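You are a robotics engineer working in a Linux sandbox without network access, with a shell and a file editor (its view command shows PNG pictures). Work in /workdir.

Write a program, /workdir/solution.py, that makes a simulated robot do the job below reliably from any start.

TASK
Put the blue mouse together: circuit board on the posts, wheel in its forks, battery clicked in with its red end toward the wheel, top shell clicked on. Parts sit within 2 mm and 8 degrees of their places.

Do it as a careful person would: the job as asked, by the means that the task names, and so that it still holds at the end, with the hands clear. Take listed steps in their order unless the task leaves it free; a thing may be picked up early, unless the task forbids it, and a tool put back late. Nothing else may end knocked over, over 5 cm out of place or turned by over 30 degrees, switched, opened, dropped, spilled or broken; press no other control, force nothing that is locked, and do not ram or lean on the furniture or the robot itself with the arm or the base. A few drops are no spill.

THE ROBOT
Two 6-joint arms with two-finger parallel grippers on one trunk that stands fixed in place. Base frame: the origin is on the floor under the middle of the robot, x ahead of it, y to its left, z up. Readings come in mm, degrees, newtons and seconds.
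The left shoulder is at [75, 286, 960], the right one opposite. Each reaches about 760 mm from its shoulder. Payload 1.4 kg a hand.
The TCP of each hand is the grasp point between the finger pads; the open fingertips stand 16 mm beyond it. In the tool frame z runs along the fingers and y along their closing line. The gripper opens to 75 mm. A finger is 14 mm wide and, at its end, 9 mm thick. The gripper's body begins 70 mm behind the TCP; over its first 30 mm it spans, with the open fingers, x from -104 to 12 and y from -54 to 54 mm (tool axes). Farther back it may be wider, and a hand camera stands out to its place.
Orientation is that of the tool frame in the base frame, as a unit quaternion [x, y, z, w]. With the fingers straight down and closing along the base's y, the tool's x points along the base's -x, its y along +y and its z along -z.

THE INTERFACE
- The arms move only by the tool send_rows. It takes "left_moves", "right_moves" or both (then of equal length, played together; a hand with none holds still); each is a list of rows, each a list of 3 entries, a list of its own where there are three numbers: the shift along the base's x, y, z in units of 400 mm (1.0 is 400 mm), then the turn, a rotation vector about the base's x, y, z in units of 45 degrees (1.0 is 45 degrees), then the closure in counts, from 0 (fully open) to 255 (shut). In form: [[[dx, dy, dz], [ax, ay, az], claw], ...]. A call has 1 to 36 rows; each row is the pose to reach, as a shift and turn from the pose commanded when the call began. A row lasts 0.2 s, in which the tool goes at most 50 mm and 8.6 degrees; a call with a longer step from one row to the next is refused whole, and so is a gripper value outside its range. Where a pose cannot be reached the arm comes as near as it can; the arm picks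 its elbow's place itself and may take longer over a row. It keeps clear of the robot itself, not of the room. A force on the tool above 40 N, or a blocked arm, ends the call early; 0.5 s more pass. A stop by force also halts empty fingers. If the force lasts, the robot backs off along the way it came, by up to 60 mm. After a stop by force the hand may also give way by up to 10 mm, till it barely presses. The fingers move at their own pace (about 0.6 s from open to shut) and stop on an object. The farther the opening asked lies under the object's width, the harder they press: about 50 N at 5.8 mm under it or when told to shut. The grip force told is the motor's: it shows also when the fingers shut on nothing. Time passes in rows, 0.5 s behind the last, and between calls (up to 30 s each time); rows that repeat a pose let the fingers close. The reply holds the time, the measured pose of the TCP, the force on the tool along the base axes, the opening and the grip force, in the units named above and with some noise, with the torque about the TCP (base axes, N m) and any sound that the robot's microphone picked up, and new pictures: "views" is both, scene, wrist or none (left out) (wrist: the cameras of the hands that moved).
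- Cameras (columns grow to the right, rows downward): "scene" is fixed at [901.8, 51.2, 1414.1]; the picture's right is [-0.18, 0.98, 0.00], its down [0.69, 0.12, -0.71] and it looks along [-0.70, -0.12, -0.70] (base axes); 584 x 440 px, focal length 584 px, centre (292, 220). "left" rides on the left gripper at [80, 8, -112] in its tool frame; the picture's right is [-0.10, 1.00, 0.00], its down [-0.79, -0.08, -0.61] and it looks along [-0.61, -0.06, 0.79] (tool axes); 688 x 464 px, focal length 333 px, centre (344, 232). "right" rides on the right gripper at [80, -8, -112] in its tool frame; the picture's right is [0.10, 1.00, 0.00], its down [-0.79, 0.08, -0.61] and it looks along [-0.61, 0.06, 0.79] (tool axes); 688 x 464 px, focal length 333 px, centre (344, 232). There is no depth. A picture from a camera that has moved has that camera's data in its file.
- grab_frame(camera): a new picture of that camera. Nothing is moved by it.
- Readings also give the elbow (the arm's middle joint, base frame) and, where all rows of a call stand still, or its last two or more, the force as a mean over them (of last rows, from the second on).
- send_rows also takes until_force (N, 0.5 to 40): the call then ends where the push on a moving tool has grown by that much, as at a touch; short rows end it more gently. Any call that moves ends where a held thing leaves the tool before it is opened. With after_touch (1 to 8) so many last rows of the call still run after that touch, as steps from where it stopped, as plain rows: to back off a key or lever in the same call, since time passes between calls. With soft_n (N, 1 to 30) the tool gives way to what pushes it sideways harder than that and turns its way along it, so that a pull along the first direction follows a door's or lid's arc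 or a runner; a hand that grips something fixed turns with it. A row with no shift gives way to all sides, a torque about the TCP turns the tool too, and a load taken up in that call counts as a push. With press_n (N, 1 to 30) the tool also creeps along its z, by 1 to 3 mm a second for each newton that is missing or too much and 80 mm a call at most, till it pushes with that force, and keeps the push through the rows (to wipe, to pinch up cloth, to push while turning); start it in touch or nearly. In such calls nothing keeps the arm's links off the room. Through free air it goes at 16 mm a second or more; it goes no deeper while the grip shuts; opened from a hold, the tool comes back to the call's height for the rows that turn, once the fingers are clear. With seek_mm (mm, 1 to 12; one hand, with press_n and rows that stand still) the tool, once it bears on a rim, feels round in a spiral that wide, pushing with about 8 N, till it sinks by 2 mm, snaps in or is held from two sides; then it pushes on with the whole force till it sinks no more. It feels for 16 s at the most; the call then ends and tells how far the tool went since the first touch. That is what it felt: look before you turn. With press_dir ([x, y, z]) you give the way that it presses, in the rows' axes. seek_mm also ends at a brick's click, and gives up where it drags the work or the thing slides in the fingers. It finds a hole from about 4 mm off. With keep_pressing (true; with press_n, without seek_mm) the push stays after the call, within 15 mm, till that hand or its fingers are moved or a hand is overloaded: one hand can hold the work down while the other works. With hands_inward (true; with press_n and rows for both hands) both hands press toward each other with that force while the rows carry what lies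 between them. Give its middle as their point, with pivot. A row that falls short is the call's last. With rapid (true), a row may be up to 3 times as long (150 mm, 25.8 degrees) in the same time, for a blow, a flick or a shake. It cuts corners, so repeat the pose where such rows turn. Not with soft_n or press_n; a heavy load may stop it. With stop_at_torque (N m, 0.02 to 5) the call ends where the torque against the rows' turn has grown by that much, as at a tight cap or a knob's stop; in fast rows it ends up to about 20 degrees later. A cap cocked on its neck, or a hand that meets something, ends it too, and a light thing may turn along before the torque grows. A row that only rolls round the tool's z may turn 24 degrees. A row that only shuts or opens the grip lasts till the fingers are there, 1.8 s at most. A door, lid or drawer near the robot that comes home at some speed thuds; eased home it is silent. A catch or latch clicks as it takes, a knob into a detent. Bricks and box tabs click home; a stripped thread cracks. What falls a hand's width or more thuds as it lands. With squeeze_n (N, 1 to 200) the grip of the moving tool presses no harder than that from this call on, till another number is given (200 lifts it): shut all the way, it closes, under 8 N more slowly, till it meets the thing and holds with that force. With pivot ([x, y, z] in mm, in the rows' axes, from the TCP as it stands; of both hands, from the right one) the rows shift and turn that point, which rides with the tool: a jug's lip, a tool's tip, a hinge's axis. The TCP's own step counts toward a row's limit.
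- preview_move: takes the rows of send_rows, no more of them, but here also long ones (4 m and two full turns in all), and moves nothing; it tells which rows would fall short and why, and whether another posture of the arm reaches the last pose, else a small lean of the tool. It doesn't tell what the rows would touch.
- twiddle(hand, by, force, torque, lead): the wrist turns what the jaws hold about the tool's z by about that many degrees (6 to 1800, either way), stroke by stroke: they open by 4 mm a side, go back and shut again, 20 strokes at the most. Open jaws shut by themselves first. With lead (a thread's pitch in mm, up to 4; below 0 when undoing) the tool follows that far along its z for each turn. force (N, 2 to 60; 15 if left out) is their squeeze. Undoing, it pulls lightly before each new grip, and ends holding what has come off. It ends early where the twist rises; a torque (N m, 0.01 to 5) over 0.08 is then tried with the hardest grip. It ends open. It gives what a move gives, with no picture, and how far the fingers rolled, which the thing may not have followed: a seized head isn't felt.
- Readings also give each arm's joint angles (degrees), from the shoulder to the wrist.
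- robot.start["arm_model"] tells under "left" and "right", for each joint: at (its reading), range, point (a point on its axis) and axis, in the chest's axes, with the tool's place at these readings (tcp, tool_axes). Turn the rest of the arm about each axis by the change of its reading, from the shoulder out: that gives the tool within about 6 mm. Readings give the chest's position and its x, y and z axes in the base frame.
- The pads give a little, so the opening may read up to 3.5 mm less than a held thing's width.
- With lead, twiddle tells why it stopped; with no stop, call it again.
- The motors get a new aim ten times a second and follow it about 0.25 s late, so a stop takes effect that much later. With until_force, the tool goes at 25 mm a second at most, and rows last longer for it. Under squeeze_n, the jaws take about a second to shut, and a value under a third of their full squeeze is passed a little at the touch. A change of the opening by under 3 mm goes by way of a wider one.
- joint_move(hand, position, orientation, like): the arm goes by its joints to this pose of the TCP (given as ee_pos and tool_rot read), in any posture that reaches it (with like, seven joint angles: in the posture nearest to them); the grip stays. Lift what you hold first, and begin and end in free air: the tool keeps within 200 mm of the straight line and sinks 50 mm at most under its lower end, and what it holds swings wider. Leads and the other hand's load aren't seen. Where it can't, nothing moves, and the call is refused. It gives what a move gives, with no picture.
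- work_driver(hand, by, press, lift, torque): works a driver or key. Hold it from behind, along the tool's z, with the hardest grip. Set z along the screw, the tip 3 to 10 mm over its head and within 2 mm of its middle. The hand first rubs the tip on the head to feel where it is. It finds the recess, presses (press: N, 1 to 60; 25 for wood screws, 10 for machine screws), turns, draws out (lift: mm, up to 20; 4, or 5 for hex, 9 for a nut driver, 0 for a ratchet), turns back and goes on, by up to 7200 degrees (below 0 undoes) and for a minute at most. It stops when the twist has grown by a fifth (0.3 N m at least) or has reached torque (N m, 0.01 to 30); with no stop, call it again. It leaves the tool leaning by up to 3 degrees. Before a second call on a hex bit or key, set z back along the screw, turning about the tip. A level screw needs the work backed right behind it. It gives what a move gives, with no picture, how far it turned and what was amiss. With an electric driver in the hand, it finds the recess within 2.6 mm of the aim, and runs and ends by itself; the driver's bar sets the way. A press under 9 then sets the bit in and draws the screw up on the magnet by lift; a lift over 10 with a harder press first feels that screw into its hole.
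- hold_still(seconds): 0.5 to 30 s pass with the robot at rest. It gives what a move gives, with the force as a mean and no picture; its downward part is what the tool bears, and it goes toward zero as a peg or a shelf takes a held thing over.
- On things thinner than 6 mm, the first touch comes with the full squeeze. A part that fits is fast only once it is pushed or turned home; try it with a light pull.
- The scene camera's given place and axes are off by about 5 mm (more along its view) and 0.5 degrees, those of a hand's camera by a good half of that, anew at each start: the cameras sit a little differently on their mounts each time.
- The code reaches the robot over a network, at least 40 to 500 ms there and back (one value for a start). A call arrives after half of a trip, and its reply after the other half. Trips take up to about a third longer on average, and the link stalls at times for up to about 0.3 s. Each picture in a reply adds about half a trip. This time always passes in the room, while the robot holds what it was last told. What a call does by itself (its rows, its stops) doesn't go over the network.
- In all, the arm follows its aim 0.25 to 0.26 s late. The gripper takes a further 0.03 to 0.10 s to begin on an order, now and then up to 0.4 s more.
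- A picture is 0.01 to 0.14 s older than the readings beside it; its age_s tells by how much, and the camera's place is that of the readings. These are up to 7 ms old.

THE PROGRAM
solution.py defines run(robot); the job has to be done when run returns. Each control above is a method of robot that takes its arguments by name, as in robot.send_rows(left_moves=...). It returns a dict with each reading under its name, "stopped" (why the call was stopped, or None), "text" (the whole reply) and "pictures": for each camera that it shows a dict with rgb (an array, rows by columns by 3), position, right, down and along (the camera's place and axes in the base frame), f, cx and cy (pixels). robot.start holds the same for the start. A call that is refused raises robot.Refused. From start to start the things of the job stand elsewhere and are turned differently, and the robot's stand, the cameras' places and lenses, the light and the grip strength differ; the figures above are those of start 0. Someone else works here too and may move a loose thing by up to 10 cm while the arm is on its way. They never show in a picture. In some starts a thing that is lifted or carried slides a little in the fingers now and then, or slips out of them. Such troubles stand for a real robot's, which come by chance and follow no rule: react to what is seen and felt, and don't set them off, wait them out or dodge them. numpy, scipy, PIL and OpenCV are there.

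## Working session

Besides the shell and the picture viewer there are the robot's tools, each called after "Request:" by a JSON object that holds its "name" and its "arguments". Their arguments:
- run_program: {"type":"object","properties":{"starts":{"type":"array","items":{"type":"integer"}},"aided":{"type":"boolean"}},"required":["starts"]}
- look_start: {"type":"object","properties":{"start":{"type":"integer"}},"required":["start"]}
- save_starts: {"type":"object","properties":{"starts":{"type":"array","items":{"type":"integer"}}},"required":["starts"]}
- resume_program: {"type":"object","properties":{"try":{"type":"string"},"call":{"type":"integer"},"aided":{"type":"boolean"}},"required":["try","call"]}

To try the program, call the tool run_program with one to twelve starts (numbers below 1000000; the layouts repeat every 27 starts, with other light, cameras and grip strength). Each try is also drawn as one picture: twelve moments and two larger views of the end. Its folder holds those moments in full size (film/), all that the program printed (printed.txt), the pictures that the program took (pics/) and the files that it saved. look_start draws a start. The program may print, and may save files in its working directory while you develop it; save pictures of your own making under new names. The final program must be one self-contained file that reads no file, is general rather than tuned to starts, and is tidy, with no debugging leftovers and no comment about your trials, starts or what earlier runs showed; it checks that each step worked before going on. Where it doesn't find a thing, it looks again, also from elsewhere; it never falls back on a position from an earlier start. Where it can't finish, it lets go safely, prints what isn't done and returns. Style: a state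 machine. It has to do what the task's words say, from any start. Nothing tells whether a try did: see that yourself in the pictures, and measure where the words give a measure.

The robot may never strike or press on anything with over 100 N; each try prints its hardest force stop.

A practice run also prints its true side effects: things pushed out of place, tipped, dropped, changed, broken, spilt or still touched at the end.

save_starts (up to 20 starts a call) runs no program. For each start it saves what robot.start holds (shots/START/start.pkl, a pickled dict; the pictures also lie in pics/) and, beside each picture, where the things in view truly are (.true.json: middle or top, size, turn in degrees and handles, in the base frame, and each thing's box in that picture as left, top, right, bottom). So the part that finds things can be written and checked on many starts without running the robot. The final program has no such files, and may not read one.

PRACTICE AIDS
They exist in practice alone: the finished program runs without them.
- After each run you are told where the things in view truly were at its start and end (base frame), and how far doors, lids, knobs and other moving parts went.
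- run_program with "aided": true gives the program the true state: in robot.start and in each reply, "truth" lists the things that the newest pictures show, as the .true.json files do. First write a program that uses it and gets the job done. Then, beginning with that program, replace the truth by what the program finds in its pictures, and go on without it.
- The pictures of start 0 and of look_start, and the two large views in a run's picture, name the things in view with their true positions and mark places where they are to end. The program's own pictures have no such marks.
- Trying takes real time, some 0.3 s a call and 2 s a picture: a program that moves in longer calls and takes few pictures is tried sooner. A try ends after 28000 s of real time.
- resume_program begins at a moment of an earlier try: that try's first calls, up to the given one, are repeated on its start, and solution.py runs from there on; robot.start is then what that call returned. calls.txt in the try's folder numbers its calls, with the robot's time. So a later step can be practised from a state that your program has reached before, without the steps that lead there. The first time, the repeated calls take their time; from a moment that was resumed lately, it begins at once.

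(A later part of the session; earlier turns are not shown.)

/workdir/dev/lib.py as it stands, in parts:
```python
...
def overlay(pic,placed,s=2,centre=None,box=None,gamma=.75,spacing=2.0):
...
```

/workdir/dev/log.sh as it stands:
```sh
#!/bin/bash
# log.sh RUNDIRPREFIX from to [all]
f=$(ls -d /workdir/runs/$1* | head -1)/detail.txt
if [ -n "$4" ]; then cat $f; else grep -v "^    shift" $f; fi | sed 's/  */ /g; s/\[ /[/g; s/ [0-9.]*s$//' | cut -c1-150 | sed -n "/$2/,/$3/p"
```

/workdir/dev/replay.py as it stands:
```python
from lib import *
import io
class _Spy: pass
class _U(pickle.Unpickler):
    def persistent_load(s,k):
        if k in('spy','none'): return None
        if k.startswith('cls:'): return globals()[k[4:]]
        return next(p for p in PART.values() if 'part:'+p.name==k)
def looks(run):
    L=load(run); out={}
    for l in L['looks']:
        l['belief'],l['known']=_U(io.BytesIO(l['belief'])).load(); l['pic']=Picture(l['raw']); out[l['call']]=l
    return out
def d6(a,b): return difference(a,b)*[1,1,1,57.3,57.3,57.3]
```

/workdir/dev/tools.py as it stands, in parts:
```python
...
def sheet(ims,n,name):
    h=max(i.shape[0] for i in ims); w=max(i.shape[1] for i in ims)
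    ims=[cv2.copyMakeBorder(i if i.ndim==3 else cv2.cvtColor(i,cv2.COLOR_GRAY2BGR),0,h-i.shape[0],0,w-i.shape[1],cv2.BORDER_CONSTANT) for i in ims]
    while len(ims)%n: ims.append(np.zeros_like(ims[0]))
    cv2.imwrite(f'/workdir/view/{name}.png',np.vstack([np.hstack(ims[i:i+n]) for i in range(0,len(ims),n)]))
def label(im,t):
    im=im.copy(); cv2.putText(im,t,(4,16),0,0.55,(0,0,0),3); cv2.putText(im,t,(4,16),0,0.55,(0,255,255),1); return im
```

Request:
{"name": "run_program", "arguments": {"starts": [312,314,315,316,317,318,319,320,321,322,323,324]}}

```text
start 312: the program ran to its end; ended at 355 s after 199 calls; force stops 0; side effects: none; picture: runs/042_start312/film.png
truly, at the start (base frame, mm): mouse circuit board middle [285.0, 63.0, 777.0], turned -68.0 degrees; orange scroll wheel middle [350.0, 124.0, 777.0], turned -45.0 degrees; mouse battery middle [425.0, -1.0, 771.0], turned -45.0 degrees; blue top shell middle [470.0, -46.0, 778.0], turned -45.0 degrees; 8 mm case screw middle [417.0, 228.0, 769.0], turned -135.0 degrees; 6 mm case screw middle [426.0, 238.0, 767.0], turned 163.0 degrees; 6 mm case screw middle [432.0, 223.0, 767.0], turned -123.0 degrees; 8 mm case screw middle [446.0, 215.0, 772.0], turned 153.0 degrees; 6 mm case screw middle [436.0, 216.0, 767.0], turned 129.0 degrees; 6 mm case screw middle [433.0, 233.0, 768.0], turned 48.0 degrees; 6 mm case screw middle [431.0, 248.0, 767.0], turned 51.0 degrees; 8 mm case screw middle [456.0, 211.0, 773.0], turned -108.0 degrees; 6 mm case screw middle [438.0, 235.0, 767.0], turned 2.0 degrees; 8 mm case screw middle [444.0, 204.0, 768.0], turned 166.0 degrees; 6 mm case screw middle [442.0, 210.0, 768.0], turned -98.0 degrees; screw tub middle [464.0, 226.0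, 787.0], turned -45.0 degrees
truly, at the end (base frame, mm): orange scroll wheel middle [397.0, 70.0, 785.0], turned -45.0 degrees; blue top shell middle [372.0, 46.0, 786.0], turned -46.0 degrees; yellow screwdriver middle [271.0, 340.0, 766.0], turned 129.0 degrees; green screwdriver middle [262.0, 492.0, 771.0], turned 43.0 degrees; smartphone middle [351.0, 360.0, 764.0], turned -55.0 degrees; screw tub middle [464.0, 226.0, 787.0], turned -45.0 degrees; mouse bottom shell middle [372.0, 46.0, 772.0], turned -46.0 degrees; shallow service tray middle [378.0, 46.0, 770.0], turned -45.0 degrees; bench drawer middle [357.0, 124.0, 661.0], slid to 0.0 (shut 0.0, open 300.0)
truly, parts that move: bench drawer slides from 0 (shut) to 300 (open) mm: 0 at the start, 0 to 0 on the way, 0 at the end
Setback with the circuit board: it is not seen where it lay.
Setback with the battery: it has stopped 11 mm above its seat.
The mouse is put together.
END calls 199 t=355 cpu=35

start 314: the program ran to its end; ended at 260 s after 169 calls; force stops 0; side effects: none; picture: runs/042_start314/film.png
truly, at the start (base frame, mm): mouse circuit board middle [335.0, 260.0, 779.0], turned -24.0 degrees; orange scroll wheel middle [386.0, 159.0, 777.0], turned -45.0 degrees; mouse battery middle [461.0, 34.0, 771.0], turned -45.0 degrees; blue top shell middle [506.0, -11.0, 778.0], turned -45.0 degrees; yellow screwdriver middle [307.0, 375.0, 766.0], turned 129.0 degrees; 6 mm case screw middle [469.0, 268.0, 768.0], turned 48.0 degrees; smartphone middle [387.0, 395.0, 764.0], turned -55.0 degrees; 8 mm case screw middle [482.0, 250.0, 772.0], turned 153.0 degrees; 8 mm case screw middle [491.0, 246.0, 773.0], turned -108.0 degrees; 6 mm case screw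 middle [481.0, 288.0, 767.0], turned -83.0 degrees; 6 mm case screw middle [485.0, 274.0, 767.0], turned 91.0 degrees; screw tub middle [499.0, 262.0, 787.0], turned -45.0 degrees; 6 mm case screw middle [487.0, 262.0, 767.0], turned 164.0 degrees; 8 mm case screw middle [491.0, 258.0, 770.0], turned 55.0 degrees; 6 mm case screw middle [491.0, 275.0, 768.0], turned -177.0 degrees; 8 mm case screw middle [502.0, 256.0, 773.0], turned 155.0 degrees
truly, at the end (base frame, mm): orange scroll wheel middle [435.0, 107.0, 785.0], turned -45.0 degrees; blue top shell middle [410.0, 84.0, 786.0], turned -46.0 degrees; yellow screwdriver middle [307.0, 375.0, 766.0], turned 129.0 degrees; green screwdriver middle [298.0, 528.0, 771.0], turned 43.0 degrees; smartphone middle [387.0, 395.0, 764.0], turned -55.0 degrees; eraser middle [389.0, 485.0, 764.0], turned -43.0 degrees; wired mouse middle [462.0, 487.0, 779.0], turned -57.0 degrees; memory stick middle [538.0, 415.0, 823.0], turned -130.0 degrees; keyboard receiver middle [216.0, 619.0, 789.0], turned 138.0 degrees; keypad phone middle [412.0, 549.0, 766.0], turned -58.0 degrees; monitor plug middle [278.0, 606.0, 767.0], turned 34.0 degrees; screw tub middle [499.0, 262.0, 787.0], turned -45.0 degrees; memory stick middle [551.0, 417.0, 820.0], turned 51.0 degrees; memory stick middle [553.0, 431.0, 817.0], turned -124.0 degrees; memory stick middle [569.0, 387.0, 827.0], turned 51.0 degrees; 8 mm case screw middle [522.0, 273.0, 772.0], turned 159.0 degrees
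truly, parts that move: bench drawer slides from 0 (shut) to 300 (open) mm: 0 at the start, 0 to 0 on the way, 0 at the end
The mouse is put together.
END calls 169 t=260 cpu=24

start 315: the program ran to its end; ended at 296 s after 178 calls; force stops 0; side effects: none; picture: runs/042_start315/film.png
truly, at the start (base frame, mm): mouse circuit board middle [376.0, 87.0, 780.0], turned -143.0 degrees; orange scroll wheel middle [456.0, 159.0, 777.0], turned -45.0 degrees; mouse battery middle [531.0, 34.0, 771.0], turned -45.0 degrees; blue top shell middle [576.0, -11.0, 778.0], turned -45.0 degrees; mouse bottom shell middle [481.0, 85.0, 772.0], turned -45.0 degrees; shallow service tray middle [484.0, 81.0, 770.0], turned -45.0 degrees; yellow screwdriver middle [377.0, 375.0, 766.0], turned 129.0 degrees; 6 mm case screw middle [535.0, 242.0, 767.0], turned -145.0 degrees; 8 mm case screw middle [548.0, 224.0, 767.0], turned 60.0 degrees; 6 mm case screw middle [538.0, 258.0, 767.0], turned -123.0 degrees; 8 mm case screw middle [553.0, 229.0, 767.0], turned -108.0 degrees; 6 mm case screw middle [542.0, 251.0, 767.0], turned 129.0 degrees; 8 mm case screw middle [551.0, 239.0, 768.0], turned 166.0 degrees; 6 mm case screw middle [548.0, 245.0, 768.0], turned -98.0 degrees; 6 mm case screw middle [539.0, 268.0, 768.0], turned 48.0 degrees; 8 mm case screw middle [552.0, 250.0, 772.0], turned 153.0 degrees
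truly, at the end (base frame, mm): orange scroll wheel middle [504.0, 109.0, 785.0], turned -45.0 degrees; blue top shell middle [479.0, 86.0, 786.0], turned -46.0 degrees; 6 mm case screw middle [539.0, 268.0, 768.0], turned 48.0 degrees; 6 mm case screw middle [538.0, 258.0, 767.0], turned -123.0 degrees; 6 mm case screw middle [545.0, 270.0, 767.0], turned 2.0 degrees; 6 mm case screw middle [552.0, 288.0, 767.0], turned -83.0 degrees; 6 mm case screw middle [535.0, 242.0, 767.0], turned -145.0 degrees; 6 mm case screw middle [542.0, 251.0, 767.0], turned 129.0 degrees; 6 mm case screw middle [556.0, 274.0, 767.0], turned 91.0 degrees; 8 mm case screw middle [552.0, 250.0, 772.0], turned 153.0 degrees; 6 mm case screw middle [551.0, 256.0, 767.0], turned -33.0 degrees; 6 mm case screw middle [548.0, 245.0, 768.0], turned -98.0 degrees; 6 mm case screw middle [558.0, 262.0, 767.0], turned 164.0 degrees; 8 mm case screw middle [551.0, 239.0, 768.0], turned 166.0 degrees; 6 mm case screw middle [562.0, 275.0, 768.0], turned -177.0 degrees; 6 mm case screw middle [568.0, 292.0, 767.0], turned 125.0 degrees
truly, parts that move: bench drawer slides from 0 (shut) to 300 (open) mm: 0 at the start, 0 to 0 on the way, 0 at the end
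The mouse is put together.
END calls 178 t=296 cpu=48

start 316: the program ran to its end; ended at 307 s after 164 calls; force stops 0; side effects: none; picture: runs/042_start316/film.png
truly, at the start (base frame, mm): mouse circuit board middle [230.0, 164.0, 776.0], turned -138.0 degrees; orange scroll wheel middle [315.0, 89.0, 777.0], turned -45.0 degrees; mouse battery middle [390.0, -36.0, 771.0], turned -45.0 degrees; blue top shell middle [435.0, -81.0, 778.0], turned -45.0 degrees; 6 mm case screw middle [382.0, 212.0, 767.0], turned 114.0 degrees; 8 mm case screw middle [382.0, 193.0, 769.0], turned -135.0 degrees; 6 mm case screw middle [391.0, 202.0, 767.0], turned 163.0 degrees; screw tub middle [428.0, 191.0, 787.0], turned -45.0 degrees; 8 mm case screw middle [411.0, 180.0, 772.0], turned 153.0 degrees; 6 mm case screw middle [397.0, 187.0, 767.0], turned -123.0 degrees; 6 mm case screw middle [395.0, 212.0, 767.0], turned 51.0 degrees; 6 mm case screw middle [398.0, 198.0, 768.0], turned 48.0 degrees; 8 mm case screw middle [420.0, 175.0, 773.0], turned -108.0 degrees; 6 mm case screw middle [403.0, 199.0, 767.0], turned 2.0 degrees; 6 mm case screw middle [394.0, 171.0, 767.0], turned -145.0 degrees; 6 mm case screw middle [400.0, 181.0, 767.0], turned 129.0 degrees
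truly, at the end (base frame, mm): orange scroll wheel middle [362.0, 40.0, 785.0], turned -45.0 degrees; blue top shell middle [338.0, 15.0, 786.0], turned -45.0 degrees; smartphone middle [316.0, 325.0, 764.0], turned -55.0 degrees; green screwdriver middle [227.0, 457.0, 771.0], turned 43.0 degrees; yellow screwdriver middle [236.0, 304.0, 766.0], turned 129.0 degrees; eraser middle [318.0, 414.0, 764.0], turned -43.0 degrees; wired mouse middle [391.0, 417.0, 779.0], turned -57.0 degrees; memory stick middle [468.0, 345.0, 823.0], turned -130.0 degrees; keypad phone middle [341.0, 478.0, 766.0], turned -58.0 degrees; memory stick middle [480.0, 346.0, 820.0], turned 51.0 degrees; memory stick middle [483.0, 361.0, 817.0], turned -124.0 degrees; memory stick middle [489.0, 369.0, 814.0], turned -124.0 degrees; memory stick middle [498.0, 317.0, 827.0], turned 52.0 degrees; memory stick middle [497.0, 377.0, 812.0], turned -124.0 degrees; memory stick middle [501.0, 383.0, 811.0], turned -124.0 degrees; memory stick marked OK middle [501.0, 389.0, 812.0], turned -127.0 degrees
truly, parts that move: bench drawer slides from 0 (shut) to 300 (open) mm: 0 at the start, 0 to 0 on the way, 0 at the end
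The mouse is put together.
END calls 164 t=307 cpu=34

start 317: the program ran to its end; ended at 303 s after 170 calls; force stops 0; side effects: none; picture: runs/042_start317/film.png
truly, at the start (base frame, mm): mouse circuit board middle [342.0, 159.0, 778.0], turned -169.0 degrees; orange scroll wheel middle [386.0, 89.0, 777.0], turned -45.0 degrees; mouse battery middle [461.0, -36.0, 771.0], turned -45.0 degrees; blue top shell middle [506.0, -81.0, 778.0], turned -45.0 degrees; yellow screwdriver middle [307.0, 304.0, 766.0], turned 129.0 degrees; mouse bottom shell middle [410.0, 14.0, 772.0], turned -45.0 degrees; shallow service tray middle [414.0, 11.0, 770.0], turned -45.0 degrees; 6 mm case screw middle [469.0, 198.0, 768.0], turned 48.0 degrees; 8 mm case screw middle [482.0, 180.0, 772.0], turned 153.0 degrees; screw tub middle [499.0, 191.0, 787.0], turned -45.0 degrees; 6 mm case screw middle [481.0, 217.0, 767.0], turned -83.0 degrees; 6 mm case screw middle [485.0, 204.0, 767.0], turned 91.0 degrees; 6 mm case screw middle [487.0, 192.0, 767.0], turned 164.0 degrees; smartphone middle [387.0, 325.0, 764.0], turned -55.0 degrees; 8 mm case screw middle [502.0, 186.0, 773.0], turned 155.0 degrees; 6 mm case screw middle [497.0, 222.0, 767.0], turned 125.0 degrees
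truly, at the end (base frame, mm): mouse circuit board middle [428.0, 33.0, 779.0], turned -45.0 degrees; orange scroll wheel middle [432.0, 37.0, 785.0], turned -45.0 degrees; mouse battery middle [393.0, -2.0, 775.0], turned -45.0 degrees; blue top shell middle [408.0, 13.0, 786.0], turned -45.0 degrees; green screwdriver middle [297.0, 457.0, 771.0], turned 43.0 degrees; yellow screwdriver middle [307.0, 304.0, 766.0], turned 129.0 degrees; smartphone middle [387.0, 325.0, 764.0], turned -55.0 degrees; eraser middle [389.0, 415.0, 764.0], turned -43.0 degrees; keypad phone middle [411.0, 478.0, 766.0], turned -58.0 degrees; wired mouse middle [462.0, 417.0, 779.0], turned -57.0 degrees; memory stick middle [538.0, 345.0, 823.0], turned -130.0 degrees; memory stick middle [551.0, 346.0, 820.0], turned 51.0 degrees; memory stick middle [553.0, 361.0, 817.0], turned -124.0 degrees; memory stick middle [560.0, 369.0, 814.0], turned -124.0 degrees; memory stick middle [568.0, 317.0, 827.0], turned 52.0 degrees; memory stick middle [567.0, 377.0, 812.0], turned -124.0 degrees
truly, parts that move: bench drawer slides from 0 (shut) to 300 (open) mm: 0 at the start, 0 to 0 on the way, 0 at the end
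The mouse is put together.
END calls 170 t=303 cpu=34

start 318: the program ran to its end; ended at 1053 s after 385 calls; force stops 0; side effects: none; picture: runs/042_start318/film.png
truly, at the start (base frame, mm): mouse circuit board middle [265.0, 168.0, 769.0], turned -65.0 degrees; orange scroll wheel middle [421.0, 124.0, 777.0], turned -45.0 degrees; mouse battery middle [496.0, -1.0, 771.0], turned -45.0 degrees; blue top shell middle [541.0, -46.0, 778.0], turned -45.0 degrees; yellow screwdriver middle [342.0, 340.0, 766.0], turned 129.0 degrees; smartphone middle [422.0, 360.0, 764.0], turned -55.0 degrees; 8 mm case screw middle [517.0, 215.0, 772.0], turned 153.0 degrees; 6 mm case screw middle [516.0, 252.0, 767.0], turned -83.0 degrees; 6 mm case screw middle [520.0, 239.0, 767.0], turned 91.0 degrees; 6 mm case screw middle [523.0, 227.0, 767.0], turned 164.0 degrees; screw tub middle [535.0, 226.0, 787.0], turned -45.0 degrees; 6 mm case screw middle [526.0, 239.0, 768.0], turned -177.0 degrees; 8 mm case screw middle [537.0, 221.0, 773.0], turned 155.0 degrees; 6 mm case screw middle [532.0, 257.0, 767.0], turned 125.0 degrees; mouse bottom shell middle [445.0, 49.0, 772.0], turned -45.0 degrees; 6 mm case screw middle [541.0, 249.0, 769.0], turned 90.0 degrees
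truly, at the end (base frame, mm): mouse circuit board middle [187.0, 178.0, 769.0], turned -66.0 degrees; orange scroll wheel middle [421.0, 124.0, 777.0], turned -45.0 degrees; mouse battery middle [496.0, -1.0, 771.0], turned -45.0 degrees; blue top shell middle [541.0, -46.0, 778.0], turned -45.0 degrees; green screwdriver middle [333.0, 492.0, 771.0], turned 43.0 degrees; yellow screwdriver middle [342.0, 340.0, 766.0], turned 129.0 degrees; smartphone middle [422.0, 360.0, 764.0], turned -55.0 degrees; keyboard receiver middle [251.0, 583.0, 789.0], turned 138.0 degrees; eraser middle [424.0, 450.0, 764.0], turned -43.0 degrees; monitor plug middle [313.0, 571.0, 767.0], turned 34.0 degrees; keypad phone middle [447.0, 513.0, 766.0], turned -58.0 degrees; wired mouse middle [497.0, 452.0, 779.0], turned -57.0 degrees; memory stick middle [574.0, 380.0, 823.0], turned -130.0 degrees; memory stick middle [586.0, 382.0, 820.0], turned 51.0 degrees; screw tub middle [535.0, 226.0, 787.0], turned -45.0 degrees; memory stick middle [467.0, 587.0, 762.0], turned -101.0 degrees
truly, parts that move: bench drawer slides from 0 (shut) to 300 (open) mm: 0 at the start, 0 to 0 on the way, 0 at the end; keyboard tray slides from 0 (shut) to 240 (open) mm: 0 at the start, 0 to 0 on the way, 0 at the end
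Setback with the circuit board: it is not seen where it lay.
Setback with the circuit board: it is not seen where it lay.
Setback with the circuit board: the circuit board was not found.
Setback with the circuit board: the circuit board was not found.
Setback with the circuit board: the circuit board was not found.
Setback with the circuit board: the circuit board was not found.
Setback with the circuit board: the circuit board was not found.
Setback with the circuit board: the circuit board was not found.
Setback with the circuit board: the circuit board was not found.
Setback with the circuit board: the circuit board was not found.
Setback with the circuit board: the circuit board was not found.
Setback with the circuit board: the circuit board was not found.
Setback with the circuit board: the circuit board was not found.
Setback with the circuit board: the circuit board was not found.
Setback with the circuit board: the circuit board was not found.
Setback with the circuit board: the circuit board was not found.
Setback with the circuit board: the circuit board was not found.
Not done: circuit board, wheel, battery, top shell.
END calls 385 t=1053 cpu=164

start 319: the program ran to its end; ended at 270 s after 176 calls; force stops 0; side effects: none; picture: runs/042_start319/film.png
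truly, at the start (base frame, mm): mouse circuit board middle [425.0, 272.0, 773.0], turned 26.0 degrees; orange scroll wheel middle [456.0, 230.0, 777.0], turned -45.0 degrees; mouse battery middle [531.0, 105.0, 771.0], turned -45.0 degrees; blue top shell middle [576.0, 60.0, 778.0], turned -45.0 degrees; yellow screwdriver middle [377.0, 446.0, 766.0], turned 129.0 degrees; mouse bottom shell middle [481.0, 156.0, 772.0], turned -45.0 degrees; shallow service tray middle [484.0, 152.0, 770.0], turned -45.0 degrees; 8 mm case screw middle [551.0, 310.0, 768.0], turned 166.0 degrees; 8 mm case screw middle [562.0, 317.0, 773.0], turned -108.0 degrees; smartphone middle [457.0, 466.0, 764.0], turned -55.0 degrees; screw tub middle [570.0, 333.0, 787.0], turned -45.0 degrees; 8 mm case screw middle [573.0, 327.0, 773.0], turned 155.0 degrees; bench drawer middle [463.0, 230.0, 661.0], slid to 0.0 (shut 0.0, open 300.0); 8 mm case screw middle [577.0, 333.0, 770.0], turned 142.0 degrees; 6 mm case screw middle [558.0, 386.0, 767.0], turned 36.0 degrees; green screwdriver middle [368.0, 598.0, 771.0], turned 43.0 degrees
truly, at the end (base frame, mm): orange scroll wheel middle [506.0, 182.0, 785.0], turned -45.0 degrees; blue top shell middle [482.0, 158.0, 786.0], turned -45.0 degrees; yellow screwdriver middle [377.0, 446.0, 766.0], turned 129.0 degrees; green screwdriver middle [368.0, 598.0, 771.0], turned 43.0 degrees; smartphone middle [457.0, 466.0, 764.0], turned -55.0 degrees; eraser middle [459.0, 556.0, 764.0], turned -43.0 degrees; keyboard receiver middle [286.0, 689.0, 789.0], turned 138.0 degrees; 8 mm case screw middle [551.0, 310.0, 768.0], turned 166.0 degrees; 8 mm case screw middle [562.0, 317.0, 773.0], turned -108.0 degrees; 6 mm case screw middle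 [558.0, 386.0, 767.0], turned 36.0 degrees; mouse bottom shell middle [482.0, 158.0, 772.0], turned -45.0 degrees; screw tub middle [570.0, 333.0, 787.0], turned -45.0 degrees; shallow service tray middle [484.0, 153.0, 770.0], turned -45.0 degrees; monitor plug middle [348.0, 677.0, 767.0], turned 34.0 degrees; 8 mm case screw middle [573.0, 327.0, 773.0], turned 155.0 degrees; 8 mm case screw middle [577.0, 333.0, 770.0], turned 142.0 degrees
truly, parts that move: bench drawer slides from 0 (shut) to 300 (open) mm: 0 at the start, 0 to 0 on the way, 0 at the end
The mouse is put together.
END calls 176 t=270 cpu=32

start 320: the program ran to its end; ended at 345 s after 215 calls; force stops 0; side effects: none; picture: runs/042_start320/film.png
truly, at the start (base frame, mm): mouse circuit board middle [317.0, 84.0, 769.0], turned -166.0 degrees; orange scroll wheel middle [456.0, 18.0, 777.0], turned -45.0 degrees; mouse battery middle [531.0, -107.0, 771.0], turned -45.0 degrees; blue top shell middle [576.0, -152.0, 778.0], turned -45.0 degrees; yellow screwdriver middle [377.0, 234.0, 766.0], turned 129.0 degrees; smartphone middle [457.0, 254.0, 764.0], turned -55.0 degrees; green screwdriver middle [368.0, 386.0, 771.0], turned 43.0 degrees; mouse bottom shell middle [481.0, -57.0, 772.0], turned -45.0 degrees; screw tub middle [570.0, 120.0, 787.0], turned -45.0 degrees; shallow service tray middle [484.0, -60.0, 770.0], turned -45.0 degrees; 8 mm case screw middle [573.0, 115.0, 773.0], turned 155.0 degrees; eraser middle [460.0, 344.0, 764.0], turned -43.0 degrees; memory stick middle [609.0, 274.0, 823.0], turned -130.0 degrees; bench drawer middle [463.0, 18.0, 661.0], slid to 0.0 (shut 0.0, open 300.0); wired mouse middle [532.0, 346.0,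 779.0], turned -57.0 degrees; memory stick middle [621.0, 276.0, 820.0], turned 51.0 degrees
truly, at the end (base frame, mm): mouse circuit board middle [504.0, -37.0, 779.0], turned -46.0 degrees; orange scroll wheel middle [509.0, -33.0, 785.0], turned -46.0 degrees; mouse battery middle [468.0, -71.0, 775.0], turned -47.0 degrees; blue top shell middle [484.0, -56.0, 786.0], turned -46.0 degrees; green screwdriver middle [368.0, 386.0, 771.0], turned 43.0 degrees; keyboard receiver middle [286.0, 477.0, 789.0], turned 138.0 degrees; monitor plug middle [349.0, 465.0, 767.0], turned 34.0 degrees; cooler fan middle [224.0, 589.0, 822.0], turned to -0.0 degrees (shut 0.0, open 360.0); processor cooler middle [224.0, 589.0, 802.0], turned -42.0 degrees; eraser middle [460.0, 344.0, 764.0], turned -43.0 degrees; yellow screwdriver middle [377.0, 234.0, 766.0], turned 129.0 degrees; keypad phone middle [482.0, 407.0, 766.0], turned -58.0 degrees; smartphone middle [457.0, 254.0, 764.0], turned -55.0 degrees; fitted mainboard middle [244.0, 623.0, 788.0], turned -42.0 degrees; wired mouse middle [532.0, 346.0, 779.0], turned -57.0 degrees; memory stick middle [609.0, 274.0, 823.0], turned -130.0 degrees
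truly, parts that move: bench drawer slides from 0 (shut) to 300 (open) mm: 0 at the start, 0 to 0 on the way, 0 at the end; cooler fan turns from 0 (shut) to 360 (open) degrees: -0 at the start, -0 to -0 on the way, -0 at the end
Setback with the top shell: there was no room for a finger beside it.
The mouse is put together.
END calls 215 t=345 cpu=51

start 321: the program ran to its end; ended at 278 s after 168 calls; force stops 0; side effects: none; picture: runs/042_start321/film.png
truly, at the start (base frame, mm): mouse circuit board middle [253.0, 133.0, 769.0], turned -29.0 degrees; orange scroll wheel middle [350.0, 53.0, 777.0], turned -45.0 degrees; mouse battery middle [425.0, -72.0, 771.0], turned -45.0 degrees; blue top shell middle [470.0, -116.0, 778.0], turned -45.0 degrees; 6 mm case screw middle [432.0, 152.0, 767.0], turned -123.0 degrees; 6 mm case screw middle [426.0, 167.0, 767.0], turned 163.0 degrees; 6 mm case screw middle [436.0, 145.0, 767.0], turned 129.0 degrees; 8 mm case screw middle [446.0, 144.0, 772.0], turned 153.0 degrees; 6 mm case screw middle [442.0, 139.0, 768.0], turned -98.0 degrees; 8 mm case screw middle [456.0, 140.0, 773.0], turned -108.0 degrees; 6 mm case screw middle [433.0, 162.0, 768.0], turned 48.0 degrees; 6 mm case screw middle [431.0, 177.0, 767.0], turned 51.0 degrees; 6 mm case screw middle [445.0, 150.0, 767.0], turned -33.0 degrees; 6 mm case screw middle [438.0, 164.0, 767.0], turned 2.0 degrees; screw tub middle [464.0, 156.0, 787.0], turned -45.0 degrees; mouse bottom shell middle [375.0, -21.0, 772.0], turned -45.0 degrees
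truly, at the end (base frame, mm): mouse circuit board middle [394.0, -5.0, 779.0], turned -46.0 degrees; orange scroll wheel middle [398.0, -1.0, 785.0], turned -45.0 degrees; mouse battery middle [358.0, -39.0, 775.0], turned -46.0 degrees; blue top shell middle [374.0, -24.0, 786.0], turned -46.0 degrees; yellow screwdriver middle [271.0, 269.0, 766.0], turned 129.0 degrees; smartphone middle [351.0, 289.0, 764.0], turned -55.0 degrees; screw tub middle [464.0, 156.0, 787.0], turned -45.0 degrees; 8 mm case screw middle [446.0, 144.0, 772.0], turned 153.0 degrees; pink box middle [558.0, 316.0, 814.0], turned -40.0 degrees; 8 mm case screw middle [466.0, 165.0, 769.0], turned -70.0 degrees; 8 mm case screw middle [487.0, 181.0, 769.0], turned 107.0 degrees; 8 mm case screw middle [467.0, 150.0, 773.0], turned 155.0 degrees; 5 mm case screw middle [510.0, 165.0, 767.0], turned -170.0 degrees; mouse bottom shell middle [374.0, -24.0, 772.0], turned -46.0 degrees; shallow service tray middle [377.0, -23.0, 770.0], turned -45.0 degrees
truly, parts that move: bench drawer slides from 0 (shut) to 300 (open) mm: 0 at the start, 0 to 0 on the way, 0 at the end
The mouse is put together.
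END calls 168 t=278 cpu=30

start 322: the program ran to its end; ended at 281 s after 180 calls; force stops 0; side effects: none; picture: runs/042_start322/film.png
truly, at the start (base frame, mm): mouse circuit board middle [275.0, 64.0, 778.0], turned -69.0 degrees; orange scroll wheel middle [386.0, 89.0, 777.0], turned -45.0 degrees; mouse battery middle [461.0, -36.0, 771.0], turned -45.0 degrees; blue top shell middle [506.0, -81.0, 778.0], turned -45.0 degrees; mouse bottom shell middle [410.0, 14.0, 772.0], turned -45.0 degrees; shallow service tray middle [414.0, 11.0, 770.0], turned -45.0 degrees; yellow screwdriver middle [307.0, 304.0, 766.0], turned 129.0 degrees; 6 mm case screw middle [464.0, 171.0, 767.0], turned -145.0 degrees; 6 mm case screw middle [471.0, 181.0, 767.0], turned 129.0 degrees; 8 mm case screw middle [478.0, 153.0, 767.0], turned 60.0 degrees; 8 mm case screw middle [482.0, 179.0, 772.0], turned 153.0 degrees; 8 mm case screw middle [480.0, 169.0, 768.0], turned 166.0 degrees; 8 mm case screw middle [482.0, 158.0, 767.0], turned -108.0 degrees; 8 mm case screw middle [491.0, 175.0, 773.0], turned -108.0 degrees; 6 mm case screw middle [480.0, 185.0, 767.0], turned -33.0 degrees; 5 mm case screw middle [488.0, 162.0, 768.0], turned -9.0 degrees
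truly, at the end (base frame, mm): mouse circuit board middle [429.0, 32.0, 779.0], turned -45.0 degrees; orange scroll wheel middle [433.0, 36.0, 785.0], turned -45.0 degrees; mouse battery middle [394.0, -3.0, 775.0], turned -46.0 degrees; blue top shell middle [409.0, 13.0, 786.0], turned -45.0 degrees; memory stick middle [538.0, 344.0, 823.0], turned -130.0 degrees; memory stick middle [551.0, 346.0, 820.0], turned 51.0 degrees; 6 mm case screw middle [485.0, 203.0, 767.0], turned 91.0 degrees; 6 mm case screw middle [471.0, 181.0, 767.0], turned 129.0 degrees; 6 mm case screw middle [491.0, 204.0, 768.0], turned -177.0 degrees; 6 mm case screw middle [464.0, 171.0, 767.0], turned -145.0 degrees; 8 mm case screw middle [482.0, 179.0, 772.0], turned 153.0 degrees; 6 mm case screw middle [480.0, 185.0, 767.0], turned -33.0 degrees; screw tub middle [499.0, 191.0, 787.0], turned -45.0 degrees; 6 mm case screw middle [506.0, 214.0, 769.0], turned 90.0 degrees; 6 mm case screw middle [487.0, 192.0, 767.0], turned 164.0 degrees; 8 mm case screw middle [491.0, 187.0, 770.0], turned 55.0 degrees
truly, parts that move: bench drawer slides from 0 (shut) to 300 (open) mm: 0 at the start, 0 to 0 on the way, 0 at the end
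The mouse is put together.
END calls 180 t=281 cpu=26

start 323: the program ran to its end; ended at 397 s after 271 calls; force stops 0; side effects: none; picture: runs/042_start323/film.png
truly, at the start (base frame, mm): mouse circuit board middle [366.0, 82.0, 777.0], turned 140.0 degrees; orange scroll wheel middle [456.0, 18.0, 777.0], turned -45.0 degrees; mouse battery middle [532.0, -107.0, 771.0], turned -45.0 degrees; blue top shell middle [580.0, -163.0, 778.0], turned -39.0 degrees; yellow screwdriver middle [377.0, 234.0, 766.0], turned 129.0 degrees; smartphone middle [457.0, 254.0, 764.0], turned -55.0 degrees; green screwdriver middle [368.0, 386.0, 771.0], turned 43.0 degrees; mouse bottom shell middle [481.0, -56.0, 772.0], turned -45.0 degrees; screw tub middle [570.0, 120.0, 787.0], turned -45.0 degrees; shallow service tray middle [484.0, -60.0, 770.0], turned -45.0 degrees; 8 mm case screw middle [573.0, 115.0, 773.0], turned 155.0 degrees; eraser middle [459.0, 344.0, 764.0], turned -43.0 degrees; 8 mm case screw middle [593.0, 132.0, 772.0], turned 160.0 degrees; bench drawer middle [463.0, 18.0, 661.0], slid to 0.0 (shut 0.0, open 300.0); memory stick middle [609.0, 274.0, 823.0], turned -130.0 degrees; wired mouse middle [532.0, 346.0, 779.0], turned -57.0 degrees
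truly, at the end (base frame, mm): mouse circuit board middle [499.0, -34.0, 779.0], turned -45.0 degrees; orange scroll wheel middle [504.0, -30.0, 785.0], turned -45.0 degrees; mouse battery middle [465.0, -69.0, 775.0], turned -46.0 degrees; blue top shell middle [480.0, -54.0, 786.0], turned -45.0 degrees; green screwdriver middle [368.0, 386.0, 771.0], turned 43.0 degrees; keyboard receiver middle [286.0, 477.0, 789.0], turned 138.0 degrees; monitor plug middle [348.0, 465.0, 767.0], turned 34.0 degrees; cooler fan middle [224.0, 589.0, 822.0], turned to -0.0 degrees (shut 0.0, open 360.0); processor cooler middle [224.0, 589.0, 802.0], turned -42.0 degrees; yellow screwdriver middle [377.0, 234.0, 766.0], turned 129.0 degrees; eraser middle [459.0, 344.0, 764.0], turned -43.0 degrees; fitted mainboard middle [244.0, 623.0, 788.0], turned -42.0 degrees; smartphone middle [457.0, 254.0, 764.0], turned -55.0 degrees; keypad phone middle [482.0, 407.0, 766.0], turned -58.0 degrees; wired mouse middle [532.0, 346.0, 779.0], turned -57.0 degrees; mains connector middle [440.0, 565.0, 769.0], turned 45.0 degrees
truly, parts that move: bench drawer slides from 0 (shut) to 300 (open) mm: 0 at the start, 0 to 0 on the way, 0 at the end; cooler fan turns from 0 (shut) to 360 (open) degrees: -0 at the start, -0 to -0 on the way, -0 at the end
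Setback with the circuit board: it has stopped 6 mm above its seat.
Setback with the circuit board: it has stopped 7 mm above its seat.
Setback with the top shell: there was no room for a finger beside it.
Setback with the top shell: there was no room for a finger beside it.
The mouse is put together.
END calls 271 t=397 cpu=36

start 324: the program ran to its end; ended at 370 s after 209 calls; force stops 0; side effects: none; picture: runs/042_start324/film.png
truly, at the start (base frame, mm): mouse circuit board middle [544.0, -49.0, 776.0], turned 112.0 degrees; orange scroll wheel middle [350.0, 53.0, 777.0], turned -45.0 degrees; mouse battery middle [425.0, -72.0, 771.0], turned -45.0 degrees; blue top shell middle [470.0, -117.0, 778.0], turned -45.0 degrees; yellow screwdriver middle [271.0, 269.0, 766.0], turned 129.0 degrees; 6 mm case screw middle [426.0, 167.0, 767.0], turned 163.0 degrees; 6 mm case screw middle [432.0, 152.0, 767.0], turned -123.0 degrees; 6 mm case screw middle [433.0, 162.0, 768.0], turned 48.0 degrees; 8 mm case screw middle [446.0, 144.0, 772.0], turned 153.0 degrees; 6 mm case screw middle [431.0, 177.0, 767.0], turned 51.0 degrees; 8 mm case screw middle [456.0, 140.0, 773.0], turned -108.0 degrees; 6 mm case screw middle [445.0, 150.0, 767.0], turned -33.0 degrees; screw tub middle [464.0, 156.0, 787.0], turned -45.0 degrees; 6 mm case screw middle [450.0, 168.0, 767.0], turned 91.0 degrees; 6 mm case screw middle [452.0, 156.0, 767.0], turned 164.0 degrees; 6 mm case screw middle [446.0, 182.0, 767.0], turned -83.0 degrees
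truly, at the end (base frame, mm): mouse circuit board middle [394.0, -5.0, 779.0], turned -45.0 degrees; orange scroll wheel middle [398.0, -1.0, 785.0], turned -45.0 degrees; mouse battery middle [358.0, -40.0, 775.0], turned -46.0 degrees; blue top shell middle [374.0, -24.0, 786.0], turned -45.0 degrees; green screwdriver middle [262.0, 421.0, 771.0], turned 43.0 degrees; keyboard receiver middle [180.0, 512.0, 789.0], turned 138.0 degrees; eraser middle [354.0, 379.0, 764.0], turned -43.0 degrees; monitor plug middle [243.0, 500.0, 767.0], turned 34.0 degrees; yellow screwdriver middle [271.0, 269.0, 766.0], turned 129.0 degrees; smartphone middle [351.0, 289.0, 764.0], turned -55.0 degrees; keypad phone middle [376.0, 443.0, 766.0], turned -58.0 degrees; wired mouse middle [426.0, 381.0, 779.0], turned -57.0 degrees; memory stick middle [503.0, 309.0, 823.0], turned -130.0 degrees; memory stick middle [397.0, 516.0, 762.0], turned -101.0 degrees; memory stick middle [515.0, 311.0, 820.0], turned 51.0 degrees; mains connector middle [334.0, 600.0, 769.0], turned 45.0 degrees
truly, parts that move: bench drawer slides from 0 (shut) to 300 (open) mm: 0 at the start, 0 to 0 on the way, 0 at the end
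The mouse is put together.
END calls 209 t=369 cpu=44
```

```bash
cd /workdir; dev/log.sh 042_start318 '== find circuit' 'END' | grep -v "^== choose\|^== recover\|wheel\|battery\|top shell" | cut -c1-130 | head -64
```

```text
== find circuit board #5 t=8 cpu=4
 travel #6 left [264.3 159. 874.2] miss [0.1 -2.4 0.7] q [34. 10. 119. 53. 89. -0.] F [0.5 -0.5 0. ]
 look #7 left camera fingers *1.09 s0.4 d0.1 n237
 recognise circuit board [262.9 170.8 773.2] 1.08 n339 [270.3 168.3 760. ]
 circuit board ok *1.08 s2.1 d12.0 n339 [-210.1 -72.2 -9.6 -0.3 0.4 -20.3]
 tub of screws ok *0.53 s2.7 d9.6 n304 [540.4 227. 761.3]
== plan circuit board #7 t=14 cpu=5
== reach circuit board #7 t=14 cpu=5 ('left', (0, 6, 10.8), 0, False, -1, 0, 0, '')
 grip #8 27.2 -> 27.1 0.0 F [-0.1 0.1 -0. ]
 travel #9 left [274.3 168.5 834.3] miss [-0.1 1.3 0.2] q [23. 13. 126. 43. 89. 48.] F [0.9 -0.9 0.5]
 look #10 left camera fingers *1.07 s1.0 d0.5 n229
 bottom shell ok *0.72 s3.4 d7.1 n636 [451.7 49.3 767.3]
 circuit board NO 0.00 s0.2 d0.2 n405 | 0.00 s0.2 d0.8 n390 [-212. -71.1 -9.4 -0.1 0.4 -19.6]
Setback with the circuit board: it is not seen where it lay.
 grip #11 27.2 -> 27.1 0.1 F [0.3 -0.3 0.1]
== find circuit board #11 t=23 cpu=7
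 travel #12 left [269.7 169.2 876.6] miss [0.3 -0.4 2.7] q [31. 11. 119. 53. 89. -0.] F [-0.2 0.3 -0.9]
 look #13 left camera fingers *1.11 s0.5 d0.1 n237
 recognise circuit board [195.8 175.2 773.2] 1.17 n263 [192.2 177.1 763. ]
 circuit board ok *1.16 s1.4 d6.2 n260 [-274.2 -120.5 -8.2 -0.3 0.4 -21.2]
== plan circuit board #13 t=27 cpu=8
== reach circuit board #13 t=27 cpu=11 ('left', (0, 6, 10.8), 0, False, -1, 10, 8, '')
 grip #14 27.2 -> 27.0 0.1 F [-0.1 0.4 -0.5]
 travel #15 left [200.7 179.2 840.6] miss [-0.6 1.4 1.5] q [27. 11. 132. 53. 86. 52.] F [0.1 -0.1 0.6]
 look #16 left camera fingers *1.12 s0.2 d0.1 n229
 bottom shell ok *0.74 s1.8 d4.7 n339 [452.8 50.1 767.6]
 circuit board NO 0.28 s1.2 d1.4 n376 | 0.31 s0.4 d2.2 n372 [-274.3 -119.6 -8.2 0. 0.5 -20.8]
Setback with the circuit board: it is not seen where it lay.
 grip #17 27.2 -> 27.0 0.1 F [0.1 -0. 0.6]
== find circuit board #17 t=39 cpu=12
 travel #18 left [192.7 179.2 961.9] miss [-1.3 0.3 2.8] q [32. -11. 121. 74. 89. 41.] F [0.7 -0.2 -0.4]
 look #19 left camera fingers *0.98 s1.0 d0.4 n239
 recognise circuit board [200.9 182.9 773.2] 0.06 n286 [194.8 181.7 762.7]
 recognise circuit board [194.3 179.4 775.9] 0.05 n288 [194.6 181.7 763.3]
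 travel #20 left [250. 360. 1005.] miss [1.5 -1.4 3.9] q [-18. -17. 115. 72. 85. -17.] F [-0.2 -0.3 -1.1]
 travel #22 left [424.3 68.3 950.5] miss [0.7 0.4 -1.5] q [32. 39. 59. 74. 89. -0.] F [-2.9 2. -1.3]
 look #23 left camera fingers *0.61 s0.6 d0.3 n237
 travel #24 left [250. 360. 1005.] miss [-3.5 -1.2 1.8] q [-18. -17. 114. 71. 85. -17.] F [0.8 -0.3 0.8]
 travel #25 right [466.9 -309. 956.1] miss [-0. 1.6 1.4] q [0. 31. 70. 73. 82. -51.] F [-1.4 0.1 -0.6]
 look #26 right camera fingers *0.76 s2.4 d6.8 n254
 recognise circuit board [487.6 -282.1 773.2] 0.02 n253 [481.8 -276.4 769.5]
 travel #27 right [250. -360. 1005.] miss [-1.9 -1.5 -2.5] q [-17. -20. 114. 71. 85. -17.] F [0.7 0.2 0.8]
 travel #28 left [359.9 228. 950.5] miss [0.2 -0.1 0.4] q [13. 10. 101. 62. 89. -0.] F [-2.3 0.8 -1.1]
 look #29 left camera fingers *0.79 s0.6 d0.2 n237
 travel #30 left [250. 360. 1005.] miss [-2.3 -1.7 -0.3] q [-18. -17. 114. 72. 85. -17.] F [0.8 -0.6 0.3]
 travel #31 right [435.2 -233.6 956.1] miss [3.9 4.2 -1.6] q [11. 24. 80. 71. 82. -52.] F [-1.1 -0.4 -0.5]
 look #32 right camera fingers *0.75 s0.4 d0.0 n254
 recognise circuit board [450.1 -203.2 773.2] 0.03 n281 [452.8 -208.5 759.2]
 travel #33 right [422. -134. 950.5] miss [2.6 0.9 -0.2] q [25. 28. 75. 67. 90. -0.] F [-1.2 -0.6 -0.1]
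 look #34 right camera fingers 0.54 s0.4 d0.1 n253
 travel #35 right [283.5 22.3 950.5] miss [0.8 -1. -0.9] q [55. 27. 76. 66. 90. -0.] F [-1.3 -1.7 -0.7]
 look #36 right camera fingers *1.00 s0.3 d0.0 n254
 travel #37 right [220.7 96.8 947.4] miss [-1.2 3.9 -1.8] q [66. 30. 73. 67. 73. -57.] F [-0.4 -1.4 -0.6]
 look #38 right camera fingers *0.87 s0.5 d0.1 n253
 recognise circuit board [186.4 152.6 773.2] 0.91 n264 [180.7 163.3 759. ]
 circuit board ok *0.90 s0.7 d13.0 n255 [-269.5 -138.4 -4.2 -2.7 -0.2 -20.8]
 travel #39 right [250. -360. 1005.] miss [-2.5 -0.8 0.9] q [-17. -19. 115. 70. 85. -17.] F [0.7 0.1 0.4]
 travel #40 left [183.3 163. 878.8] miss [-2.6 0.3 -2. ] q [38. -6. 135. 54. 89. 41.] F [0.1 -0.3 1. ]
 look #41 left camera fingers *1.13 s0.7 d0.3 n239
 recognise circuit board [184.9 163. 777.8] 0.01 n313 [196.1 180.5 774.7]
 travel #42 left [504.5 79.1 941.9] miss [2.6 3.3 -3.6] q [26. 45. 50. 66. 89. 0.] F [-3.7 1.2 -1.6]
 look #43 left camera fingers 0.59 s0.5 d0.1 n237
 travel #44 left [250. 360. 1005.] miss [-3. -0. -0.] q [-17. -17. 114. 72. 85. -17.] F [1.1 -0.5 0.9]
 travel #45 right [488.5 -308.7 947.4] miss [-0.2 1.3 0.8] q [-3. 32. 72. 66. 73. -57.] F [-1.4 0.2 -0.5]
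```

```bash
cd /workdir/dev; python3 - <<'E'
from replay import *
L=looks('042_start318'); ims=[]
for c in (13,16,19,41):
    ims.append(label(overlay(L[c]['pic'],[],1),str(c)))
sheet(ims,2,'a')
E
```

```text
(no output)
```

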